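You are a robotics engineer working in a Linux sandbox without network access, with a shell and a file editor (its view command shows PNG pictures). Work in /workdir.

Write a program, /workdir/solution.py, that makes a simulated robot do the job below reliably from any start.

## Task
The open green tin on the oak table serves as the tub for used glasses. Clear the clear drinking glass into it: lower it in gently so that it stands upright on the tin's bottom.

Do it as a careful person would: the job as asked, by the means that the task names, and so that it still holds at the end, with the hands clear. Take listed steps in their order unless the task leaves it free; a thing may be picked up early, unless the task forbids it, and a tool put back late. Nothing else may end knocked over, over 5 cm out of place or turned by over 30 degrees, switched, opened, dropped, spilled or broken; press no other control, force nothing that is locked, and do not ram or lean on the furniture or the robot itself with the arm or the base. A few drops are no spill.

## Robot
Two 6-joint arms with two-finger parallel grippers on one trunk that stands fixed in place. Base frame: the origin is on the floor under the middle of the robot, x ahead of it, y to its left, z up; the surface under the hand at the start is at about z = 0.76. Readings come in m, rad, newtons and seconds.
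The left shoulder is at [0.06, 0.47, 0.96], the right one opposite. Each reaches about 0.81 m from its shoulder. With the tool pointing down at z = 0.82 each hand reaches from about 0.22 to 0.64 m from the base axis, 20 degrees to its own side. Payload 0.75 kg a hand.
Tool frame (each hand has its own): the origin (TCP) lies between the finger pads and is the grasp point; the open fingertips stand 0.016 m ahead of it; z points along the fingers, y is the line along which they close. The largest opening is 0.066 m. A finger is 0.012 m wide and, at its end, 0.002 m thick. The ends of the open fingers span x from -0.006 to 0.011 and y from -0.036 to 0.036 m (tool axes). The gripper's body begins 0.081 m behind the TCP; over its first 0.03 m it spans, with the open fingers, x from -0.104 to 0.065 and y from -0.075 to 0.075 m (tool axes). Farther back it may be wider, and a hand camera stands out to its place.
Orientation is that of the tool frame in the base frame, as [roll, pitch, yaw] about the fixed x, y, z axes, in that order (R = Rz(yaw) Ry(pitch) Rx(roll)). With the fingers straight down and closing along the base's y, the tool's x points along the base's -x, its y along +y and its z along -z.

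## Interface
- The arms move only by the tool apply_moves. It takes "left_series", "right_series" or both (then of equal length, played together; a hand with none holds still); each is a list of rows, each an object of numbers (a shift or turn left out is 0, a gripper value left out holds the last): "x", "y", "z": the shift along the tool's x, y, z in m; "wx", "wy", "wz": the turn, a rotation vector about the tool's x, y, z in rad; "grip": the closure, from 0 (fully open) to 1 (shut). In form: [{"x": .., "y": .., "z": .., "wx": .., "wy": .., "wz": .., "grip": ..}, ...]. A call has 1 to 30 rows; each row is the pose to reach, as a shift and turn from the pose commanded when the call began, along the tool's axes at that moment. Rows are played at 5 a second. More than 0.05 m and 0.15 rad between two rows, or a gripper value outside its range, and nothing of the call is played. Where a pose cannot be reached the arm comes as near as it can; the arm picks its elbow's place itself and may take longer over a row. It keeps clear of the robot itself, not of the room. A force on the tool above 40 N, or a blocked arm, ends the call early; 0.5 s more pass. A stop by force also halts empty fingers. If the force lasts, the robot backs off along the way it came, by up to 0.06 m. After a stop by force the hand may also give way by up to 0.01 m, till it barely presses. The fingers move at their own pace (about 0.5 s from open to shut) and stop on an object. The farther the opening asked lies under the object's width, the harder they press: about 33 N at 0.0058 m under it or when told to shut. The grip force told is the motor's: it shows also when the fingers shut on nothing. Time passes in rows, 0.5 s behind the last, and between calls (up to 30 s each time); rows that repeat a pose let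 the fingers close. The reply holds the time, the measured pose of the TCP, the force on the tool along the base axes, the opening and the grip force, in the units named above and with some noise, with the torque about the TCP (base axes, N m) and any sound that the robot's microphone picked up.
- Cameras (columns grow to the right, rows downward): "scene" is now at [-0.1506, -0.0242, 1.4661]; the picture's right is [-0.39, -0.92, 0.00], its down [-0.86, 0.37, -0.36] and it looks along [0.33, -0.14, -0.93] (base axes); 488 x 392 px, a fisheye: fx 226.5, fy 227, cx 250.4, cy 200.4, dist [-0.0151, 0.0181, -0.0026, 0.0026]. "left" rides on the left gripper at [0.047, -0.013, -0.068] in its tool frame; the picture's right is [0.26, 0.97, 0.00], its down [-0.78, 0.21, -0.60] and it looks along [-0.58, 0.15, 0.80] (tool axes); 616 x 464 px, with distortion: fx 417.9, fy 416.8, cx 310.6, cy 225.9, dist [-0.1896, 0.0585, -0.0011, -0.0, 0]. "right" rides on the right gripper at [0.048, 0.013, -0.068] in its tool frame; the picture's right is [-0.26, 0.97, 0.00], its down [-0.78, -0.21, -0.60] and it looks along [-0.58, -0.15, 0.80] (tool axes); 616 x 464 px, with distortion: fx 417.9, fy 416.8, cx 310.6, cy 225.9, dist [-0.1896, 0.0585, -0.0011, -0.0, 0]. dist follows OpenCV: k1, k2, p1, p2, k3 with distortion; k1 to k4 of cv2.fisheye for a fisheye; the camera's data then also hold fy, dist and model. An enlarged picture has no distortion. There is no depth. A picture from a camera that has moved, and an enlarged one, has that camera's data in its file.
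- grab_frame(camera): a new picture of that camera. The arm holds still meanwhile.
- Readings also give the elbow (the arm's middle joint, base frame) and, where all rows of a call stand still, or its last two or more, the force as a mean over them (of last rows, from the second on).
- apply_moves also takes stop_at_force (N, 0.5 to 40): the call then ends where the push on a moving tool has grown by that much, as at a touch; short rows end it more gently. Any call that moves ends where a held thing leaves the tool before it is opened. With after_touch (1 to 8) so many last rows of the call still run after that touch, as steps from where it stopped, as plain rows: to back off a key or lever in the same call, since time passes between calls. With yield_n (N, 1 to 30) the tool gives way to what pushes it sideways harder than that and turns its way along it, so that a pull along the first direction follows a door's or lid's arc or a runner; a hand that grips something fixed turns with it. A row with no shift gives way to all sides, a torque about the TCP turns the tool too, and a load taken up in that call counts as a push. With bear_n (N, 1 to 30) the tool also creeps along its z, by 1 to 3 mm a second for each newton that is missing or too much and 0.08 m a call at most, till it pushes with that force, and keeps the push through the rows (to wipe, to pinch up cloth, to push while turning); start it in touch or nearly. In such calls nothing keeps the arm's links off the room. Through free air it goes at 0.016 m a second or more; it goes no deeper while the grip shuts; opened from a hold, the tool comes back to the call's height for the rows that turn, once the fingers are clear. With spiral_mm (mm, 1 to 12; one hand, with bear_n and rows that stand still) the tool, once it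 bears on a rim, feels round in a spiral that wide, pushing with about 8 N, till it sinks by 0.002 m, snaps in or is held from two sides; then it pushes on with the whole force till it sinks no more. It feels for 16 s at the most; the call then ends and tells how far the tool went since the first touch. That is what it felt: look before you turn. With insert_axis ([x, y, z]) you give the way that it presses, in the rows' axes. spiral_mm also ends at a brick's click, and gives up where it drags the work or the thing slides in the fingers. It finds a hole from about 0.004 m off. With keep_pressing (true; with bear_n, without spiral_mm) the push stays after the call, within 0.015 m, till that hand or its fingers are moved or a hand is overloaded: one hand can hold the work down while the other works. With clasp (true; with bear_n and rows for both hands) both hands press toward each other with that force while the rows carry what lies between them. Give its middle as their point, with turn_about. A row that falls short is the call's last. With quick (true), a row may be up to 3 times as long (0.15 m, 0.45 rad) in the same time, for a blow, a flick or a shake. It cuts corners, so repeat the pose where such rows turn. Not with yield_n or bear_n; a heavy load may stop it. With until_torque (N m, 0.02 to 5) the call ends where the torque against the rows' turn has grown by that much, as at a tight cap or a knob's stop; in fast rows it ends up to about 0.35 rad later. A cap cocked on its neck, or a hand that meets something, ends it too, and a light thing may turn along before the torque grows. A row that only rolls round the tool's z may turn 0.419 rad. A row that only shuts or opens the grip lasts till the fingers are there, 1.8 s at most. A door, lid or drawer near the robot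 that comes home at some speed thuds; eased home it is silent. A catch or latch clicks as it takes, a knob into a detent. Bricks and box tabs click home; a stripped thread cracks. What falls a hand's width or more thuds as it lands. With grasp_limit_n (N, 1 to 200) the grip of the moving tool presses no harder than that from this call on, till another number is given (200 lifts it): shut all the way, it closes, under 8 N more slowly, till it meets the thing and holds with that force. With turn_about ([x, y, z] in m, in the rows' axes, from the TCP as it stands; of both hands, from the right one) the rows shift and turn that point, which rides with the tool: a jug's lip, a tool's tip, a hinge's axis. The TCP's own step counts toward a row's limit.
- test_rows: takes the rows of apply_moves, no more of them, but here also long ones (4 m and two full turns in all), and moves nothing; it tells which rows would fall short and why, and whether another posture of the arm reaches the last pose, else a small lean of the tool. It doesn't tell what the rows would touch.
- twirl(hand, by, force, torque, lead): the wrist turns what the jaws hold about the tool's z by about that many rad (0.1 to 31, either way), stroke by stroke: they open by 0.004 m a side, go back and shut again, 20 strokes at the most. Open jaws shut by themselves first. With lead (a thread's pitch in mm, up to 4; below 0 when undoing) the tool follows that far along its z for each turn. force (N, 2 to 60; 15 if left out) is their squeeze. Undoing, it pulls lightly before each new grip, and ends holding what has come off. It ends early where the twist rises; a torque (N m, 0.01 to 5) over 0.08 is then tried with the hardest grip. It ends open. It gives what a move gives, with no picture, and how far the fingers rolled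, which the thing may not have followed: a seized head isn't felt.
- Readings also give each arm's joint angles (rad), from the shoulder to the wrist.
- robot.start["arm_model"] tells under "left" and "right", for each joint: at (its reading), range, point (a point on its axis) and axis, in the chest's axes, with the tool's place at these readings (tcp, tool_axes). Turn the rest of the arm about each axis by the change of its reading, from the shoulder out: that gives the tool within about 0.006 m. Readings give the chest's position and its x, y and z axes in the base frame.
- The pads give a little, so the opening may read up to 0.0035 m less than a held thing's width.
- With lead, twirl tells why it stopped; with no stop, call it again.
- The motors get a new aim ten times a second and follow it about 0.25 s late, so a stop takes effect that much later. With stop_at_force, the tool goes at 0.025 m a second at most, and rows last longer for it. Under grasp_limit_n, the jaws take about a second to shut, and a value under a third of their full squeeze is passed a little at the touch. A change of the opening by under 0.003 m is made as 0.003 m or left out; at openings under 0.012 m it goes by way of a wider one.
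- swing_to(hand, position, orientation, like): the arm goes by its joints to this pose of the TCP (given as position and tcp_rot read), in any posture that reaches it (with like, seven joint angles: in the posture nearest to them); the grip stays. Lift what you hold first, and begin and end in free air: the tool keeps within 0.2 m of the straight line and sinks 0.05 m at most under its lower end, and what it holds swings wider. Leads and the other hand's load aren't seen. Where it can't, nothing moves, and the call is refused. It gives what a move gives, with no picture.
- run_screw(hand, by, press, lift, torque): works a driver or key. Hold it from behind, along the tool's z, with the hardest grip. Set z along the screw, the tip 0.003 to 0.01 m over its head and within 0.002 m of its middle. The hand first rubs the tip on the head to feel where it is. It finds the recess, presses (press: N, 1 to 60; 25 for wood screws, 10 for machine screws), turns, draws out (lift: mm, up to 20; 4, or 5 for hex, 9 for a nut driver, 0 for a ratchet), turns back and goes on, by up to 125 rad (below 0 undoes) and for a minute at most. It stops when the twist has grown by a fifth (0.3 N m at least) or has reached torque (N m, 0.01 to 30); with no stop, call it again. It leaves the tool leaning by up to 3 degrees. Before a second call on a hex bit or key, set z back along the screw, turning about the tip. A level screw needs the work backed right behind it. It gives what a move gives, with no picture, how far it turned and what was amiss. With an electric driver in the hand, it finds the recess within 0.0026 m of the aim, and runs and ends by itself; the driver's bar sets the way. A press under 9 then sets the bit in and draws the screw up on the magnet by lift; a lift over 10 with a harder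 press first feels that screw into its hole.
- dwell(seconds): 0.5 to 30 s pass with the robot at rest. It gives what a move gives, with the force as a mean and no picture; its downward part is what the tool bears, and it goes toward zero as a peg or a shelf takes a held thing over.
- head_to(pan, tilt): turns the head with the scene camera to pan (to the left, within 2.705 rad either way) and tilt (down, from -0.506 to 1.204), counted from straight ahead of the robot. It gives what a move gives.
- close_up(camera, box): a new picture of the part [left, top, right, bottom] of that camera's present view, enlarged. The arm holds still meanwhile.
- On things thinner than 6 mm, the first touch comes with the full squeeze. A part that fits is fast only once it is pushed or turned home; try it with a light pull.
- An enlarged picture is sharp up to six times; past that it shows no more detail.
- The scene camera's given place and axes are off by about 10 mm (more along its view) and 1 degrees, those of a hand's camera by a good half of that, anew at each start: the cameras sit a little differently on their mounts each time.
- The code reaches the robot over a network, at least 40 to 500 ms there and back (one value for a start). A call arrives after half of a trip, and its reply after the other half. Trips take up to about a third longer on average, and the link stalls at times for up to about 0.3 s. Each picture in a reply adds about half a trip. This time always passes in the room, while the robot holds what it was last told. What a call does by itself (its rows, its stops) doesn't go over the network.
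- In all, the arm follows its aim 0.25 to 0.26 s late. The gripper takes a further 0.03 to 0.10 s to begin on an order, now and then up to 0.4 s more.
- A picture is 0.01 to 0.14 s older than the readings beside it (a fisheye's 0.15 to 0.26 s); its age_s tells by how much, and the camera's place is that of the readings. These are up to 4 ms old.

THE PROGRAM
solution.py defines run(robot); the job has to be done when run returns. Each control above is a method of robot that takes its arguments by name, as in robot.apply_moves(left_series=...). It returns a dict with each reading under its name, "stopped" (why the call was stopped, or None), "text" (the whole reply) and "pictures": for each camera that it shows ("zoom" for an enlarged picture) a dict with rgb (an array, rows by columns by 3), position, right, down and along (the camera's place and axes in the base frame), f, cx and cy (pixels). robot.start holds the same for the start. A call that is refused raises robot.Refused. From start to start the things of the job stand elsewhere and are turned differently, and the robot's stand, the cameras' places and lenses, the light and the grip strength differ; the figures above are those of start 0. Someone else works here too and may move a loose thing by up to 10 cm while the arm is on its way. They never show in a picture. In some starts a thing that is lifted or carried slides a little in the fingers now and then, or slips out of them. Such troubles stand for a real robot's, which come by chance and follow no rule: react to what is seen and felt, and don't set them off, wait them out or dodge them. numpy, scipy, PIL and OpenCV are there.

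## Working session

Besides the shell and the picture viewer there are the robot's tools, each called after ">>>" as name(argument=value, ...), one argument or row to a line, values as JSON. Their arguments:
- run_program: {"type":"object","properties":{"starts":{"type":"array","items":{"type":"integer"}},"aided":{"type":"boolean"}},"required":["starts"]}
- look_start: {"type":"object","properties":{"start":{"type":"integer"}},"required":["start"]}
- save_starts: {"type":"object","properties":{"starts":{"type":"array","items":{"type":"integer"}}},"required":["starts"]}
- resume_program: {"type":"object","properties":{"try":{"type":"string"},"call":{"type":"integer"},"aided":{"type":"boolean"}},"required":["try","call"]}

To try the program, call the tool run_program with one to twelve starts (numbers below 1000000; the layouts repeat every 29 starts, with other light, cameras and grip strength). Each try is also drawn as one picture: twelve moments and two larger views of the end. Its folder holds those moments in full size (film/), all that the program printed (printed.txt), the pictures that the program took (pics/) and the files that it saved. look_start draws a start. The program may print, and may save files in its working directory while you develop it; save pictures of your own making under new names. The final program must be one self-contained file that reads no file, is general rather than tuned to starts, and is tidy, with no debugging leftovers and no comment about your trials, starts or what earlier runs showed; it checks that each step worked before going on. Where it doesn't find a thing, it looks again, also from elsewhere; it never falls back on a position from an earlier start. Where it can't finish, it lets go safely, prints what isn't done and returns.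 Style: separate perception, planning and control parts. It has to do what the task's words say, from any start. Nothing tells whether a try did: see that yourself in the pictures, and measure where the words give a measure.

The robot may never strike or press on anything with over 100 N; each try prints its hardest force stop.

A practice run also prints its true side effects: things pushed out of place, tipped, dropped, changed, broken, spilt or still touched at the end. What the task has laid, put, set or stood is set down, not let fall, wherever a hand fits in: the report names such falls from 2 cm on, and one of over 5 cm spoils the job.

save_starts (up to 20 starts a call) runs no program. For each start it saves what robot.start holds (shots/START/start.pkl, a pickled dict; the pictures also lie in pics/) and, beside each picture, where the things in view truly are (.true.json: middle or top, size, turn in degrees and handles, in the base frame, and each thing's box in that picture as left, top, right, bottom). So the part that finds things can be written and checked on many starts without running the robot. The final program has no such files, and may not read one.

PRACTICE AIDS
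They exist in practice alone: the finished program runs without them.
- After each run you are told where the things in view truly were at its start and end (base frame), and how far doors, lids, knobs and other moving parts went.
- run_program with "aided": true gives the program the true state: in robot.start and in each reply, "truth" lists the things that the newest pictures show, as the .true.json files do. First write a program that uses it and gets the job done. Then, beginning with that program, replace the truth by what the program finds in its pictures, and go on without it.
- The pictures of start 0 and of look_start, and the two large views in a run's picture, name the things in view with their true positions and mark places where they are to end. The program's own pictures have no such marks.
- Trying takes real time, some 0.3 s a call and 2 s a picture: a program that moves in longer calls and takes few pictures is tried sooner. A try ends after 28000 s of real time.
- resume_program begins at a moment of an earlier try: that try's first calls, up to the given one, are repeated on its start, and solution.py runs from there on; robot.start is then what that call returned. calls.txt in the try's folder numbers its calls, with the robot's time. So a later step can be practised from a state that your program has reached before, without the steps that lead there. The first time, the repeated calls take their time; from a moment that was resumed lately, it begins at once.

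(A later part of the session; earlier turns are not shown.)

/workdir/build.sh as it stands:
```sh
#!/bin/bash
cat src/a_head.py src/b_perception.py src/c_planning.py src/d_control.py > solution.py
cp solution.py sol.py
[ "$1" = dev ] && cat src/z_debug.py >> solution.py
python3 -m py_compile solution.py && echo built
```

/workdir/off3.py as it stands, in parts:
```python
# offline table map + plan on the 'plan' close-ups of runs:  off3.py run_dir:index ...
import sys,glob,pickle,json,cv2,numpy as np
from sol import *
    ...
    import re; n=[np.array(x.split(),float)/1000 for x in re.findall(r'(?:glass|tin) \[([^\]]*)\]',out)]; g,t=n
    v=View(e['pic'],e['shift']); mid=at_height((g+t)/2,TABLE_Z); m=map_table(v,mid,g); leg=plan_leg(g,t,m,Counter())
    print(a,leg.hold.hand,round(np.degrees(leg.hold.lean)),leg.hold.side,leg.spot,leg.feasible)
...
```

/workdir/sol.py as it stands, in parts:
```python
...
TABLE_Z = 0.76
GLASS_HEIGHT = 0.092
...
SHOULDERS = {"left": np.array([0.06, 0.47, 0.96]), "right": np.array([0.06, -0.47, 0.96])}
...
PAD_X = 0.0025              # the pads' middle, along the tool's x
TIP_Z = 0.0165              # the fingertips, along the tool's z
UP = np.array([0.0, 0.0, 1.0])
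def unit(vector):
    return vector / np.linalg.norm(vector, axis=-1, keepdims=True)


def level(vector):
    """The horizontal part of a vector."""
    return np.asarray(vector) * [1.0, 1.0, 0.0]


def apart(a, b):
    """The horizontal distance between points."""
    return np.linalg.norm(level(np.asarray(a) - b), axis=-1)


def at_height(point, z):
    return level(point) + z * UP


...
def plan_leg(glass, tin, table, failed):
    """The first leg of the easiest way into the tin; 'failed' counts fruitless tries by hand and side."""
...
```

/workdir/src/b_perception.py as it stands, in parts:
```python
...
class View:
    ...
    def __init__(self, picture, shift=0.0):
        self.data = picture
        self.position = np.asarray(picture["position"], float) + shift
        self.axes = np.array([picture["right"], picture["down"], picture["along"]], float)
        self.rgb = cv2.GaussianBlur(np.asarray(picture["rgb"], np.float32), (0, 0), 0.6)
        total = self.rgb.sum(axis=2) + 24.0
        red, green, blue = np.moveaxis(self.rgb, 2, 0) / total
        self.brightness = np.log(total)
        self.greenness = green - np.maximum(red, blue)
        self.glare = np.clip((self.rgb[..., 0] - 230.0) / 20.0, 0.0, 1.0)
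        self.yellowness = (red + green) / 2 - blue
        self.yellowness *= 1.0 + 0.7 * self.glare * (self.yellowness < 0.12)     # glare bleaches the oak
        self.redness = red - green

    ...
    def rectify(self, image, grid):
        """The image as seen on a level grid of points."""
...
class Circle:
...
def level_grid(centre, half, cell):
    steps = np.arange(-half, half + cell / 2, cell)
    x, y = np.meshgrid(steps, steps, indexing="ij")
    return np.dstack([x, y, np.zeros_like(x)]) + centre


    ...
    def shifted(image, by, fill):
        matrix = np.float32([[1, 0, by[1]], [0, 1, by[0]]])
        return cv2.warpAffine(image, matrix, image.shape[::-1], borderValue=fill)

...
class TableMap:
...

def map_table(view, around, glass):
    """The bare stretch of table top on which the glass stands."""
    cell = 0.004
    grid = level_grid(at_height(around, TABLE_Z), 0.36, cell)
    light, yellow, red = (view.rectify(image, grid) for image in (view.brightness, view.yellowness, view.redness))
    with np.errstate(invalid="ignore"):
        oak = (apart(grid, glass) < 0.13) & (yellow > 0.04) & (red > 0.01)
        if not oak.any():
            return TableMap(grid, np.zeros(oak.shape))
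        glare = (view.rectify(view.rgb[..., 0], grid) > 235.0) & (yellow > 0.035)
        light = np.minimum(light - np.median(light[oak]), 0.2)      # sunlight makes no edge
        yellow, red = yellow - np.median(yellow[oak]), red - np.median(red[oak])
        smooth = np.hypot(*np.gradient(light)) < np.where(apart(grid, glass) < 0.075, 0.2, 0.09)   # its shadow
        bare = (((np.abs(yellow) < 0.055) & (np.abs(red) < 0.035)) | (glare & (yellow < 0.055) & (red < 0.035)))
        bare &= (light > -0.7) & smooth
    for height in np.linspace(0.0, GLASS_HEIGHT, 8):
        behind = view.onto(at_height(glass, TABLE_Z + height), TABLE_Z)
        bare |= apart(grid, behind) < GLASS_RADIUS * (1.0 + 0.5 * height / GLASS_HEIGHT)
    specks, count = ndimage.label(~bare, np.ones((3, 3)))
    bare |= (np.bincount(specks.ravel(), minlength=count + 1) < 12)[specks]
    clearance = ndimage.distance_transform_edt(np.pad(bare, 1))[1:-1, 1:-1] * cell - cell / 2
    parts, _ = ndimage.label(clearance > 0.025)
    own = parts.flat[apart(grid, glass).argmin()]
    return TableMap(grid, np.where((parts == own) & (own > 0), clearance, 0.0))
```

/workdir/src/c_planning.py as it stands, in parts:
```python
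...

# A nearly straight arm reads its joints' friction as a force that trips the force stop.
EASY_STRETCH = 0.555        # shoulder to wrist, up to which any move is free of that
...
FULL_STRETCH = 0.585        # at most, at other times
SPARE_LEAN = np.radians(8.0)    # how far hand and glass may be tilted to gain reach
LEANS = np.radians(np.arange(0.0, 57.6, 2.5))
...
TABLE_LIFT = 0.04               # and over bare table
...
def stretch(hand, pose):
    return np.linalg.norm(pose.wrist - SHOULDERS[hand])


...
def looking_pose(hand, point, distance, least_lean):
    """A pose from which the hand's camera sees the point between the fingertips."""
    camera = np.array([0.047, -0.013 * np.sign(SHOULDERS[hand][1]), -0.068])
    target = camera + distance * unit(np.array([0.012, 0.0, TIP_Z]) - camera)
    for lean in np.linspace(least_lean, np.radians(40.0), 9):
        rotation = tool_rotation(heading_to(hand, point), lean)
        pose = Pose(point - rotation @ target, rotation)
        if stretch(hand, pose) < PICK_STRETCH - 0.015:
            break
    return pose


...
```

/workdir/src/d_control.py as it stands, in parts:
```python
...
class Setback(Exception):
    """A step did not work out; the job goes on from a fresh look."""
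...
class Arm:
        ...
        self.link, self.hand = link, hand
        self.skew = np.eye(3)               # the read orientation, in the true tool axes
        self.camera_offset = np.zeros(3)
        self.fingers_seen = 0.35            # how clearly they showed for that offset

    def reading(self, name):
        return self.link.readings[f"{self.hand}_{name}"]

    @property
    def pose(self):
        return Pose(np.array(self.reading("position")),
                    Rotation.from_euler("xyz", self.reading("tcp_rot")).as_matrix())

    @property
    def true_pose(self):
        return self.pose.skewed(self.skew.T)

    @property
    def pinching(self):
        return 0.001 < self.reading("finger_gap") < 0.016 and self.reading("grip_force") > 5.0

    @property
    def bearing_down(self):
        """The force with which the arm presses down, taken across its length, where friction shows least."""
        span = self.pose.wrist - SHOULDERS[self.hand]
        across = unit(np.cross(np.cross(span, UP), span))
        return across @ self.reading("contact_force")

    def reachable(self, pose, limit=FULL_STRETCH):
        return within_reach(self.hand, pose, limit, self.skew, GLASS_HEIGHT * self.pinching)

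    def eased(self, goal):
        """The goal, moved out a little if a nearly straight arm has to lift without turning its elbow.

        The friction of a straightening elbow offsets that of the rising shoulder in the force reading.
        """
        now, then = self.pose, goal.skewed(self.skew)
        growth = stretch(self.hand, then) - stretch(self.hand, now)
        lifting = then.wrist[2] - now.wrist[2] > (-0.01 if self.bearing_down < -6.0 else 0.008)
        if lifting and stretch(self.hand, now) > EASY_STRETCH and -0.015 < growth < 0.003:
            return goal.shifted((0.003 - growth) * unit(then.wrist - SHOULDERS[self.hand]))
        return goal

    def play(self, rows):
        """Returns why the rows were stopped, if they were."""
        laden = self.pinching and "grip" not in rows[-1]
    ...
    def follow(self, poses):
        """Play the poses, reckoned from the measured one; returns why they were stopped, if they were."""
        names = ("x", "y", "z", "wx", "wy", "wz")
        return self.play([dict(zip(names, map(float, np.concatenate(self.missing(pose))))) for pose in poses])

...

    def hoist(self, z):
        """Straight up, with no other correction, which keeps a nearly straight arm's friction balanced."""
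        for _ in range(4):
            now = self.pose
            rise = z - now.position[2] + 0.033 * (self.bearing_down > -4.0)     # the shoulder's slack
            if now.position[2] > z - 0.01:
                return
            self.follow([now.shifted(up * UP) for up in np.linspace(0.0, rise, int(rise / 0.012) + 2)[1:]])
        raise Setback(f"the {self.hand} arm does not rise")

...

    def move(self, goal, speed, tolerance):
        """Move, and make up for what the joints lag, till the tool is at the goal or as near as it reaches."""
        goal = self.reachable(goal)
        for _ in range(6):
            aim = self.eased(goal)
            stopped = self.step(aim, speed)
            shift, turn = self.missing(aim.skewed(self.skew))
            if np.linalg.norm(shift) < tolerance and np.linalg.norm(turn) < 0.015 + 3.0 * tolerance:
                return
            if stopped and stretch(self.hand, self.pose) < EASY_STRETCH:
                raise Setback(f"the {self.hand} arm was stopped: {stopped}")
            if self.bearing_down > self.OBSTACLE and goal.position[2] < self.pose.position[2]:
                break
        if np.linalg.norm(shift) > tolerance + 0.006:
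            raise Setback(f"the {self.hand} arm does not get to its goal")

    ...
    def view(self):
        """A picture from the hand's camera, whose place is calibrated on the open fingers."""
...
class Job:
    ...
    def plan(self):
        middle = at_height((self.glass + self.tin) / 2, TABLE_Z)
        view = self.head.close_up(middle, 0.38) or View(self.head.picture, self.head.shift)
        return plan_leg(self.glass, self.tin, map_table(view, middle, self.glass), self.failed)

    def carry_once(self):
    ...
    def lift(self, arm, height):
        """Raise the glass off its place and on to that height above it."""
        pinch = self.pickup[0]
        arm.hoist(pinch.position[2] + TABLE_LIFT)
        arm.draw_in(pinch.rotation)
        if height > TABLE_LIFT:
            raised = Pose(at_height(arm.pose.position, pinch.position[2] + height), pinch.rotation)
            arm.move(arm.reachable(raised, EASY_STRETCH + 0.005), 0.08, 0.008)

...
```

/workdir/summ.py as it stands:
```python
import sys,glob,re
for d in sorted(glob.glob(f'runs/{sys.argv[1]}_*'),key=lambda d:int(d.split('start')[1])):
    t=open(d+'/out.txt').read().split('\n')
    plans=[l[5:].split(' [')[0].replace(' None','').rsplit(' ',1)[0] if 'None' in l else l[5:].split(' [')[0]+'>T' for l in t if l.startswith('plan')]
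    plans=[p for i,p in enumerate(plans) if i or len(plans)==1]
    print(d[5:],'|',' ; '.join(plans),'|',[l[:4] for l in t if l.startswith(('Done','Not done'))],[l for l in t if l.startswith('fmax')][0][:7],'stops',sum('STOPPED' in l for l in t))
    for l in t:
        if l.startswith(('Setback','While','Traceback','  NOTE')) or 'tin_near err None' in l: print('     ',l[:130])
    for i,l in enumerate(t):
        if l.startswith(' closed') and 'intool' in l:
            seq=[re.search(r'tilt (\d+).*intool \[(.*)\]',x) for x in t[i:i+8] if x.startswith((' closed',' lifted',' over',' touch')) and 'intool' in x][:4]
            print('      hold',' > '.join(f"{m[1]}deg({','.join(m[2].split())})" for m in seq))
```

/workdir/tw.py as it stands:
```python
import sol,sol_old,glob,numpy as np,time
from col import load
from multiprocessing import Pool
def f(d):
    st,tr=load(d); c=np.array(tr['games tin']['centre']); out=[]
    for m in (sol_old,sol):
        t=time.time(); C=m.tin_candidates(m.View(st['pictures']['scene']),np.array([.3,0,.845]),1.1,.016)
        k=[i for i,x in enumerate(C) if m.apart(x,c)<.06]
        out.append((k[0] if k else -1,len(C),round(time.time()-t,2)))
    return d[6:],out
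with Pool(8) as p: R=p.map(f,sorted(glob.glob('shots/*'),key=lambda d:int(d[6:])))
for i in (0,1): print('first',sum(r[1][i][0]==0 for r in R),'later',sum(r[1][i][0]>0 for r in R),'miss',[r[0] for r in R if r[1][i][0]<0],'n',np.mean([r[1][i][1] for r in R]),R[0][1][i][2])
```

```bash
cd /workdir && python3 - <<'P'
p='src/b_perception.py'; s=open(p).read()
old=s[s.index('        self.glare ='):s.index('        self.redness')]
s=s.replace(old,'''        self.glare = np.clip((self.rgb[..., 0] - 230.0) / 20.0, 0.0, 1.0)
        yellow = (red + green) / 2 - blue
        self.yellowness = yellow + self.glare * np.maximum(np.minimum(0.8 * yellow, 0.13 - yellow), 0.0)  # unbleached
''')
s=s.replace('''glare = (view.rectify(view.rgb[..., 0], grid) > 235.0) & (yellow > 0.035)''','''glare = (view.rectify(view.glare, grid) > 0.25) & (yellow > 0.05)''')
open(p,'w').write(s)

p='src/c_planning.py'; s=open(p).read()
old=s[s.index('# A nearly straight arm reads'):s.index('SPARE_LEAN =')]
s=s.replace(old,'''# A nearly straight arm is too weak to raise the glass, and reads its joints' friction as a large force.
EASY_STRETCH = 0.555        # shoulder to wrist, up to which the arm is free of that
PICK_STRETCH = 0.575        # at most, where the glass is taken
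FULL_STRETCH = 0.585        # at most, at other times
''')
s=s.replace("unit(np.array([0.012, 0.0, TIP_Z]) - camera)","unit(np.array([PAD_X, 0.0, TIP_Z]) - camera)")
open(p,'w').write(s)

p='src/d_control.py'; s=open(p).read()
old=s[s.index('    def hoist(self'):s.index('    def move(self')]
new='''    @property
    def slack(self):
        """How far the command has to rise before the shoulder follows."""
        return np.interp(self.bearing_down, [-11.0, 3.0], [0.0, 0.036])

    def draw_in(self):
        """Take the standing glass's weight, and slide it to where the arm can raise it.

        The slide is one brisk row, since a slowly bending elbow would trip the force stop.
        """
        for _ in range(4):
            now = self.pose
            excess = stretch(self.hand, now) - (EASY_STRETCH - 0.005)
            if excess < 0.003:
                return
            taut = now.shifted(self.slack * UP)
            inward = unit(level(SHOULDERS[self.hand] - now.wrist))
            self.follow([taut, taut.shifted(min(excess + 0.008, 0.045) * inward + 0.004 * UP)])

    def hoist(self, z):
        """Straight up, with no other correction, which keeps the joints' friction balanced."""
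        for _ in range(5):
            now = self.pose
            if now.position[2] > z - 0.012:
                return
            rise = z - now.position[2] + self.slack
            self.follow([now.shifted(up * UP) for up in np.linspace(0.0, rise, int(rise / 0.012) + 2)[1:]])
        raise Setback(f"the {self.hand} arm does not rise")

'''
s=s.replace(old,new)
s=s.replace('''        arm.hoist(pinch.position[2] + TABLE_LIFT)
        arm.draw_in(pinch.rotation)
''','''        arm.draw_in()
        arm.hoist(pinch.position[2] + TABLE_LIFT)
''')
open(p,'w').write(s)
P
./build.sh dev; python3 tw.py; python3 tz.py 018
```

```text
built
first 93 later 2 miss ['73', '1001', '1021', '1026', '1046'] n 2.0 0.63
first 99 later 1 miss [] n 2.99 0.66
hand 0 21 old miss [] new miss []
 diff mm [0.  0.3 0.7] support [array([0.77, 0.8 , 0.83]), array([0.76, 0.78, 0.83])] not first 0
hand 1 9 old miss ['runs/018_start60/pics/012_left.png', 'runs/018_start60/pics/021_left.png', 'runs/018_start60/pics/030_left.png'] new miss []
 diff mm [0.1 1.3 2.6] support [array([0.78, 0.78, 0.89]), array([0.78, 0.82, 0.88])] not first 0
```

>>> run_program(
  starts=[2,31,60,43,44,73],
  aided=true,
)

```text
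start 2: the program ran to its end; ended at 121 s after 113 calls; force stops 0; side effects: none; picture: runs/022_start2/film.png
truly, at the start (base frame, m): tumbler middle [0.705, -0.156, 0.806], turned 67.0 degrees; games tin middle [0.683, 0.189, 0.802], turned 144.0 degrees
truly, at the end (base frame, m): tumbler middle [0.666, 0.205, 0.81], turned 95.0 degrees; games tin middle [0.683, 0.189, 0.802], turned 144.0 degrees
truly, parts that move: right table drawer slides from 0 (shut) to 330 (open) mm: 0 at the start, 0 to 0 on the way, 0 at the end; remote louder key slides from 0 (shut) to 2 (open) mm: -0 at the start, -0 to -0 on the way, -0 at the end; remote channel key slides from 0 (shut) to 2 (open) mm: -0 at the start, -0 to -0 on the way, -0 at the end; remote quieter key slides from 0 (shut) to 2 (open) mm: -0 at the start, -0 to -0 on the way, -0 at the end; remote mute key slides from 0 (shut) to 2 (open) mm: -0 at the start, -0 to -0 on the way, -0 at the end; left table drawer slides from 0 (shut) to 330 (open) mm: 0 at the start, 0 to 0 on the way, 0 at the end; remote power key slides from 0 (shut) to 2 (open) mm: -0 at the start, -0 to -0 on the way, -0 at the end

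start 31: the program ran to its end; ended at 159 s after 120 calls; force stops 0; side effects: none; picture: runs/022_start31/film.png
truly, at the start (base frame, m): tumbler middle [0.705, -0.156, 0.806], turned 67.0 degrees; games tin middle [0.683, 0.189, 0.802], turned 144.0 degrees
truly, at the end (base frame, m): tumbler middle [0.648, 0.202, 0.81], turned 53.0 degrees; games tin middle [0.683, 0.189, 0.802], turned 144.0 degrees
truly, parts that move: right table drawer slides from 0 (shut) to 330 (open) mm: 0 at the start, 0 to 0 on the way, 0 at the end; remote power key slides from 0 (shut) to 2 (open) mm: -0 at the start, -0 to -0 on the way, -0 at the end; remote louder key slides from 0 (shut) to 2 (open) mm: -0 at the start, -0 to -0 on the way, -0 at the end; remote channel key slides from 0 (shut) to 2 (open) mm: -0 at the start, -0 to -0 on the way, -0 at the end; remote quieter key slides from 0 (shut) to 2 (open) mm: -0 at the start, -0 to -0 on the way, -0 at the end; remote mute key slides from 0 (shut) to 2 (open) mm: -0 at the start, -0 to -0 on the way, -0 at the end; left table drawer slides from 0 (shut) to 330 (open) mm: 0 at the start, 0 to 0 on the way, 0 at the end

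start 60: the program ran to its end; ended at 124 s after 112 calls; force stops 0; side effects: none; picture: runs/022_start60/film.png
truly, at the start (base frame, m): tumbler middle [0.705, -0.156, 0.806], turned 67.0 degrees; games tin middle [0.683, 0.189, 0.802], turned 144.0 degrees
truly, at the end (base frame, m): tumbler middle [0.655, 0.193, 0.81], turned 73.0 degrees; games tin middle [0.683, 0.189, 0.802], turned 144.0 degrees
truly, parts that move: right table drawer slides from 0 (shut) to 330 (open) mm: 0 at the start, 0 to 0 on the way, 0 at the end; remote channel key slides from 0 (shut) to 2 (open) mm: -0 at the start, -0 to -0 on the way, -0 at the end; remote quieter key slides from 0 (shut) to 2 (open) mm: -0 at the start, -0 to -0 on the way, -0 at the end; remote mute key slides from 0 (shut) to 2 (open) mm: -0 at the start, -0 to -0 on the way, -0 at the end; left table drawer slides from 0 (shut) to 330 (open) mm: 0 at the start, 0 to 0 on the way, 0 at the end; remote power key slides from 0 (shut) to 2 (open) mm: -0 at the start, -0 to -0 on the way, -0 at the end; remote louder key slides from 0 (shut) to 2 (open) mm: -0 at the start, -0 to -0 on the way, -0 at the end

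start 43: the program ran to its end; ended at 133 s after 113 calls; force stops 1, the hardest at 40 N; side effects: none; picture: runs/022_start43/film.png
truly, at the start (base frame, m): tumbler middle [0.656, -0.142, 0.806], turned 3.0 degrees; games tin middle [0.681, 0.235, 0.802], turned -137.0 degrees
truly, at the end (base frame, m): tumbler middle [0.665, 0.227, 0.81], turned 30.0 degrees; games tin middle [0.681, 0.235, 0.802], turned -137.0 degrees
truly, parts that move: remote power key slides from 0 (shut) to 2 (open) mm: -0 at the start, -0 to -0 on the way, -0 at the end; right table drawer slides from 0 (shut) to 330 (open) mm: 0 at the start, 0 to 0 on the way, 0 at the end; remote louder key slides from 0 (shut) to 2 (open) mm: -0 at the start, -0 to -0 on the way, -0 at the end; left table drawer slides from 0 (shut) to 330 (open) mm: 0 at the start, 0 to 0 on the way, 0 at the end; remote channel key slides from 0 (shut) to 2 (open) mm: -0 at the start, -0 to -0 on the way, -0 at the end; remote quieter key slides from 0 (shut) to 2 (open) mm: -0 at the start, -0 to -0 on the way, -0 at the end; remote mute key slides from 0 (shut) to 2 (open) mm: -0 at the start, -0 to -0 on the way, -0 at the end

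start 44: the program ran to its end; ended at 128 s after 125 calls; force stops 0; side effects: none; picture: runs/022_start44/film.png
truly, at the start (base frame, m): tumbler middle [0.675, -0.151, 0.806], turned 40.0 degrees; games tin middle [0.681, 0.223, 0.802], turned 129.0 degrees
truly, at the end (base frame, m): tumbler middle [0.66, 0.234, 0.81], turned 31.0 degrees; games tin middle [0.681, 0.223, 0.802], turned 129.0 degrees
truly, parts that move: remote power key slides from 0 (shut) to 2 (open) mm: -0 at the start, -0 to -0 on the way, -0 at the end; right table drawer slides from 0 (shut) to 330 (open) mm: 0 at the start, 0 to 0 on the way, 0 at the end; remote louder key slides from 0 (shut) to 2 (open) mm: -0 at the start, -0 to -0 on the way, -0 at the end; remote quieter key slides from 0 (shut) to 2 (open) mm: -0 at the start, -0 to -0 on the way, -0 at the end; remote channel key slides from 0 (shut) to 2 (open) mm: -0 at the start, -0 to -0 on the way, -0 at the end; remote mute key slides from 0 (shut) to 2 (open) mm: -0 at the start, -0 to -0 on the way, -0 at the end; left table drawer slides from 0 (shut) to 330 (open) mm: 0 at the start, 0 to 0 on the way, 0 at the end

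start 73: the program ran to its end; ended at 27 s after 55 calls; force stops 0; side effects: none; picture: runs/022_start73/film.png
truly, at the start (base frame, m): tumbler middle [0.675, -0.151, 0.806], turned 40.0 degrees; games tin middle [0.681, 0.223, 0.802], turned 129.0 degrees
truly, at the end (base frame, m): tumbler middle [0.675, -0.151, 0.806], turned 40.0 degrees; games tin middle [0.681, 0.223, 0.802], turned 129.0 degrees
truly, parts that move: remote power key slides from 0 (shut) to 2 (open) mm: -0 at the start, -0 to -0 on the way, -0 at the end; remote louder key slides from 0 (shut) to 2 (open) mm: -0 at the start, -0 to -0 on the way, -0 at the end; remote channel key slides from 0 (shut) to 2 (open) mm: -0 at the start, -0 to -0 on the way, -0 at the end; remote quieter key slides from 0 (shut) to 2 (open) mm: -0 at the start, -0 to -0 on the way, -0 at the end
```

```bash
cd /workdir; python3 summ.py 022 | uniq; head -12 runs/022_start73/out.txt | cut -c1-150; grep -B1 -A1 STOP runs/022_start43/moves.txt; grep -h " lift " runs/022_start31/moves.txt | cut -c1-120
```

```text
022_start2 | right 52.5 -1>T ; left 40.0 -1 | ['Done'] fmax 38 stops 0
      hold 2deg(31,15,33) > 3deg(30,17,33) > 6deg(32,15,32) > 7deg(29,14,31)
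      hold 3deg(24,19,31) > 4deg(24,22,30) > 4deg(24,20,27) > 4deg(22,15,27)
022_start31 | right 52.5 -1>T ; right 40.0 -1>T ; left 45.0 1 | ['Done'] fmax 36 stops 0
      Setback: the glass is no longer where it was seen.
      hold 1deg(26,18,28) > 3deg(26,22,28) > 4deg(26,18,29) > 7deg(23,19,29)
      hold 4deg(36,-55,20) > 4deg(34,-51,22) > 3deg(38,-45,27) > 2deg(39,-48,27)
022_start43 | right 42.5 -1>T ; left 37.5 1 | ['Done'] fmax 37 stops 1
      hold 8deg(24,42,23) > 8deg(22,41,23) > 15deg(22,46,23) > 16deg(22,47,23)
      hold 8deg(22,-47,23) > 9deg(20,-45,23) > 9deg(22,-43,26) > 9deg(22,-47,24)
022_start44 | right 42.5 -1>T ; left 42.5 1 | ['Done'] fmax 32 stops 0
      hold 2deg(27,29,32) > 3deg(27,30,32) > 7deg(27,29,32) > 7deg(26,29,32)
      hold 3deg(32,-35,24) > 7deg(28,-36,24) > 7deg(30,-39,25) > 8deg(31,-41,23)
022_start60 | right 47.5 -1>T ; left 42.5 -1 | ['Done'] fmax 39 stops 0
      hold 2deg(30,15,32) > 1deg(30,16,34) > 9deg(30,14,35) > 9deg(27,14,35)
      hold 3deg(25,17,31) > 4deg(24,21,30) > 4deg(24,18,26) > 4deg(24,13,27)
022_start73 | right 37.5 -1>T ; right 37.5 -1>T ; right 37.5 -1>T ; right 37.5 -1>T ; right 37.5 -1>T ; right 37.5 -1>T ; right 37.5 -1>T ; right 37.5 -1>T ; right 55.0 -1>T ; right 37.5 -1>T | ['Not '] fmax 18 stops 0
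      Setback: the glass or the tin is out of the arms' reach.
survey t 7.6 glass [ 716 -150  852] err [41  1  0] tin [720 235 845] err [39 12  0] tilt 0
plan left 57.5 1 None left
  locate [685 237 846] err [ 4 14  1] skew [ 2.8 -0.8 -1. ] off [ 9 -7 -7] 0.66
align shift [-36   2  31] tin err [ 4 14  0]
survey t 15.2 glass [ 679 -148  852] err [4 3 0] tin [685 237 845] err [ 4 14  0] tilt 0
plan right 37.5 -1 [ 622 -180  760] left
Setback: the glass or the tin is out of the arms' reach.
  truth {'name': 'tumbler', 'centre': [0.675, -0.151, 0.806], 'size': [0.08, 0.078, 0.092], 'yaw': 40.0, 'tilt': 0, 'foot_top_z': [0.76, 0.852]}
survey t 15.2 glass [ 680 -148  852] err [5 3 0] tin [684 238 845] err [ 3 15  0] tilt 0
plan right 37.5 -1 [ 622 -179  760] left
Setback: the glass or the tin is out of the arms' reach.
  truth {'name': 'tumbler', 'centre': [0.675, -0.151, 0.806], 'size': [0.08, 0.078, 0.092], 'yaw': 40.0, 'tilt': 0, 'foot_top_z': [0.76, 0.852]}
88.7 left set_opening str 0.576 cmd r 0 z 0 pos [626  90 839] Fr 6.1 Fz 0.3 |F| 6.1 Fb -0.2 gap 0.0048 gf 32.8 
90.2 left lift str 0.566 cmd r -33 z 33 pos [612 100 842] Fr -26.2 Fz -1.5 |F| 26.2 Fb 0.9 gap 0.0048 gf 33.1 STOP
91.2 left lift str 0.552 cmd r -22 z 36 pos [594 114 848] Fr 30.0 Fz -7.6 |F| 30.9 Fb -10.9 gap 0.0048 gf 33.2 
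57.0 right lift str 0.521 cmd r 4 z 76 pos [ 641 -212  882] Fr -3.0 Fz -13.1 |F| 13.4 Fb -12.5 gap 0.007 gf 29.5 
61.2 right lift str 0.587 cmd r 112 z 13 pos [630 -26 914] Fr -35.9 Fz -3.0 |F| 36.0 Fb 2.5 gap 0.007 gf 29.2 
62.6 right lift str 0.587 cmd r -5 z -31 pos [626 -23 890] Fr 9.3 Fz 3.7 |F| 10.0 Fb 2.6 gap 0.007 gf 28.8 
63.6 right lift str 0.584 cmd r -4 z -7 pos [622 -25 875] Fr -3.1 Fz -1.3 |F| 3.6 Fb -1.0 gap 0.007 gf 28.7 
64.5 right lift str 0.583 cmd r 1 z 8 pos [620 -24 874] Fr 2.0 Fz -3.9 |F| 4.7 Fb -4.1 gap 0.007 gf 28.8 
65.7 right lift str 0.584 cmd r 2 z 9 pos [622 -26 875] Fr 8.5 Fz -3.8 |F| 9.4 Fb -4.6 gap 0.007 gf 28.8 
66.6 right lift str 0.584 cmd r 1 z 8 pos [623 -27 877] Fr -16.3 Fz -8.3 |F| 18.3 Fb -6.6 gap 0.007 gf 29.3 
116.8 left lift str 0.548 cmd r -32 z 42 pos [611  70 848] Fr 31.9 Fz -10.0 |F| 33.5 Fb -12.0 gap 0.0059 gf 28.4 
118.2 left lift str 0.546 cmd r 0 z 36 pos [606  74 876] Fr -2.5 Fz -12.4 |F| 12.7 Fb -12.0 gap 0.0059 gf 29.1 
120.7 left lift str 0.553 cmd r -6 z 92 pos [605  74 971] Fr 6.7 Fz -9.7 |F| 11.8 Fb -11.1 gap 0.0059 gf 28.9 
```

```bash
cd /workdir && sed -n 17,40p off3.py; python3 off3.py 022_start73:1 022_start2:1 022_start44:1 022_start43:1
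```

```text
    print(a,leg.hold.hand,round(np.degrees(leg.hold.lean)),leg.hold.side,leg.spot,leg.feasible)
    im=np.dstack([np.nan_to_num(v.rectify(v.rgb[...,c],m.points)) for c in (2,1,0)]).astype(np.uint8); im=cv2.resize(im,None,fx=2,fy=2)
    c=cv2.resize(m.clearance,None,fx=2,fy=2)
    for lv,col in ((0.026,(255,0,0)),(0.048,(0,0,255))):
        cs,_=cv2.findContours((c>lv).astype(np.uint8),cv2.RETR_LIST,cv2.CHAIN_APPROX_NONE); cv2.drawContours(im,cs,-1,col,1)
    for p,col in ((g,(0,255,255)),(leg.spot,(255,0,255))):
        if p is not None: i=(p-m.points[0,0])/0.002; cv2.circle(im,(int(i[1]),int(i[0])),17,col,1)
    ims.append(np.ascontiguousarray(im[::-1,::-1]))
  while len(ims)%4: ims.append(ims[0]*0)
  cv2.imwrite('view/a.png',np.vstack([np.hstack(ims[k:k+4]) for k in range(0,len(ims),4)]))
022_start73:1 left 58 1 None False
022_start2:1 right 53 -1 [0.621  0.0515 0.76  ] True
022_start44:1 right 42 -1 [0.616  0.0235 0.76  ] True
022_start43:1 right 42 -1 [0.6185 0.028  0.76  ] True
```

View /workdir/view/a.png

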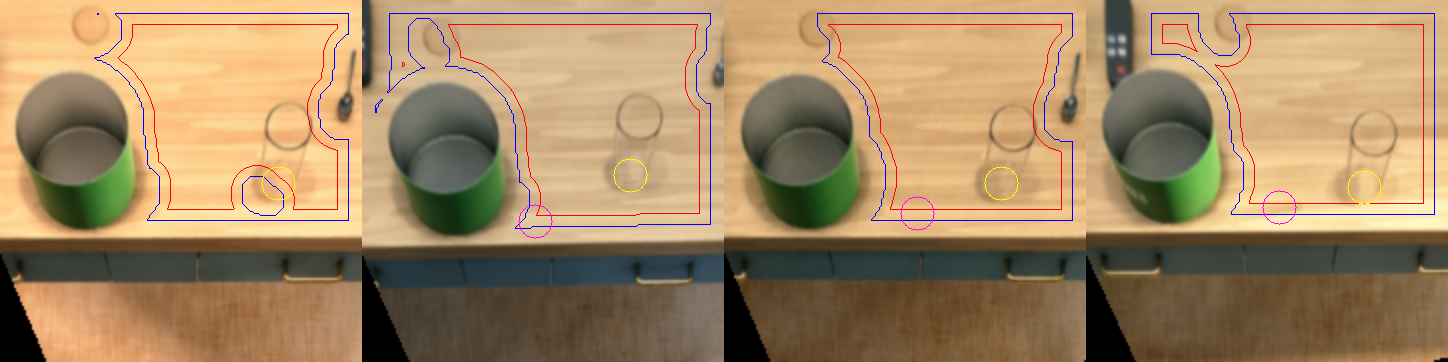

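```bash
cd /workdir && python3 - <<'P'
p='src/b_perception.py'; s=open(p).read()
old=s[s.index('def map_table'):s.index('    for height in np.linspace(0.0, GLASS_HEIGHT, 8)')]
new='''def map_table(view, around, glass, tolerance):
    """The bare stretch of table top on which the glass stands; more tolerance passes over fainter marks."""
    cell = 0.004
    grid = level_grid(at_height(around, TABLE_Z), 0.36, cell)
    light, yellow, red, glare = (view.rectify(image, grid)
                                 for image in (view.brightness, view.yellowness, view.redness, view.glare))
    with np.errstate(invalid="ignore"):
        oak = (apart(grid, glass) < 0.13) & (yellow > 0.05) & (red > -0.01)
        if not oak.any():
            return TableMap(grid, np.zeros(oak.shape))
        light = np.minimum(light - np.median(light[oak]), 0.2)      # sunlight makes no edge
        bleached = (glare > 0.25) & (yellow > 0.05)
        if np.sum(oak & ~bleached) > 50:
            oak &= ~bleached
        tints = np.array([(yellow - np.median(yellow[oak])) / 0.055, (red - np.median(red[oak])) / 0.035])
        bare = np.where(bleached, tints, np.abs(tints)).max(axis=0) < tolerance
        edge = np.where(apart(grid, glass) < 0.075, 0.2, 0.09 * np.sqrt(tolerance))     # the glass has a shadow
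        bare &= (light > -0.7) & (np.hypot(*np.gradient(light)) < edge)
'''
s=s.replace(old,new)
open(p,'w').write(s)
p='src/d_control.py'; s=open(p).read()
s=s.replace('''        return plan_leg(self.glass, self.tin, map_table(view, middle, self.glass), self.failed)
''','''        for tolerance in (1.0, 1.6, 2.5):
            leg = plan_leg(self.glass, self.tin, map_table(view, middle, self.glass, tolerance), self.failed)
            if leg.feasible:
                break
        return leg
''')
open(p,'w').write(s)
P
sed -i 's/m=map_table(v,mid,g)/m=map_table(v,mid,g,float(os.environ.get("TOL",1)))/; s/^import sys,/import os,sys,/' off3.py
./build.sh; A="022_start73:1 022_start2:1 010_start35:1 010_start41:1 010_start38:1 010_start45:1 010_start32:1 009_start26:1"; TOL=2.5 python3 off3.py $A; cp view/a.png view/b.png; python3 off3.py $A; python3 -c "
import cv2,numpy as np
cv2.imwrite('view/a.png',cv2.resize(np.vstack([cv2.imread('view/a.png'),cv2.imread('view/b.png')]),None,fx=.8,fy=.8))"
```

```text
built
022_start73:1 right 42 -1 [0.614  0.0325 0.76  ] True
022_start2:1 right 53 -1 [0.621  0.0395 0.76  ] True
010_start35:1 right 10 -1 None True
010_start41:1 right 22 -1 None True
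010_start38:1 right 0 -1 [ 0.3445 -0.0555  0.76  ] True
010_start45:1 right 0 -1 None True
010_start32:1 left 20 1 None True
009_start26:1 right 0 -1 None True
022_start73:1 right 42 -1 [0.614  0.0205 0.76  ] True
022_start2:1 right 53 -1 [0.621  0.0515 0.76  ] True
010_start35:1 right 10 -1 None True
010_start41:1 right 22 -1 None True
010_start38:1 right 0 -1 [ 0.3365 -0.0595  0.76  ] True
010_start45:1 right 0 -1 None True
010_start32:1 left 20 1 None True
009_start26:1 right 0 -1 None True
```

View /workdir/view/a.png

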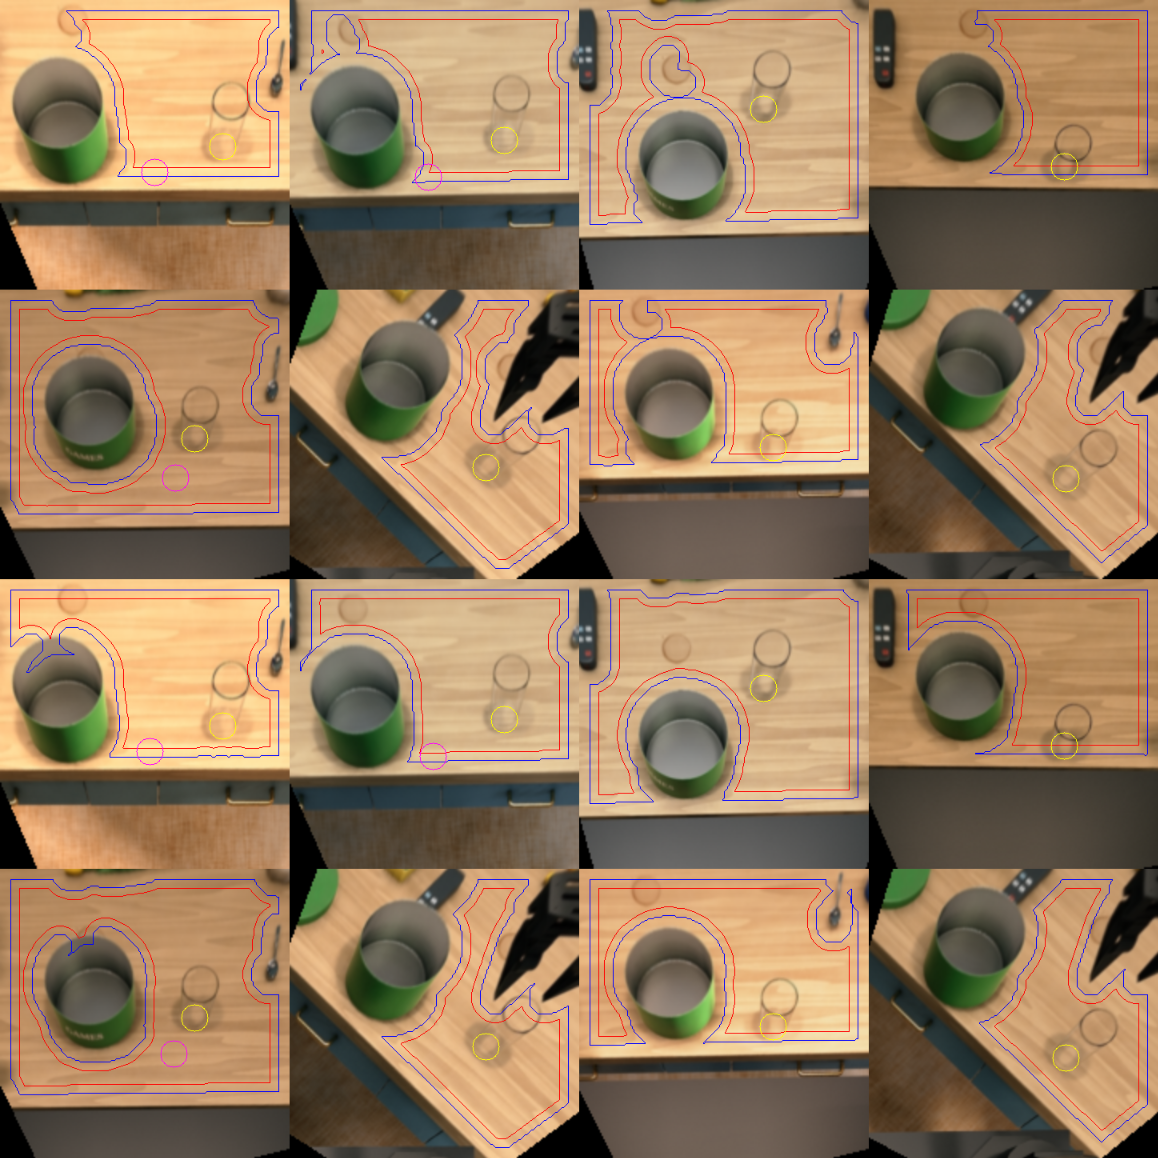

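```bash
cd /workdir && ./build.sh dev
```

```text
built
```

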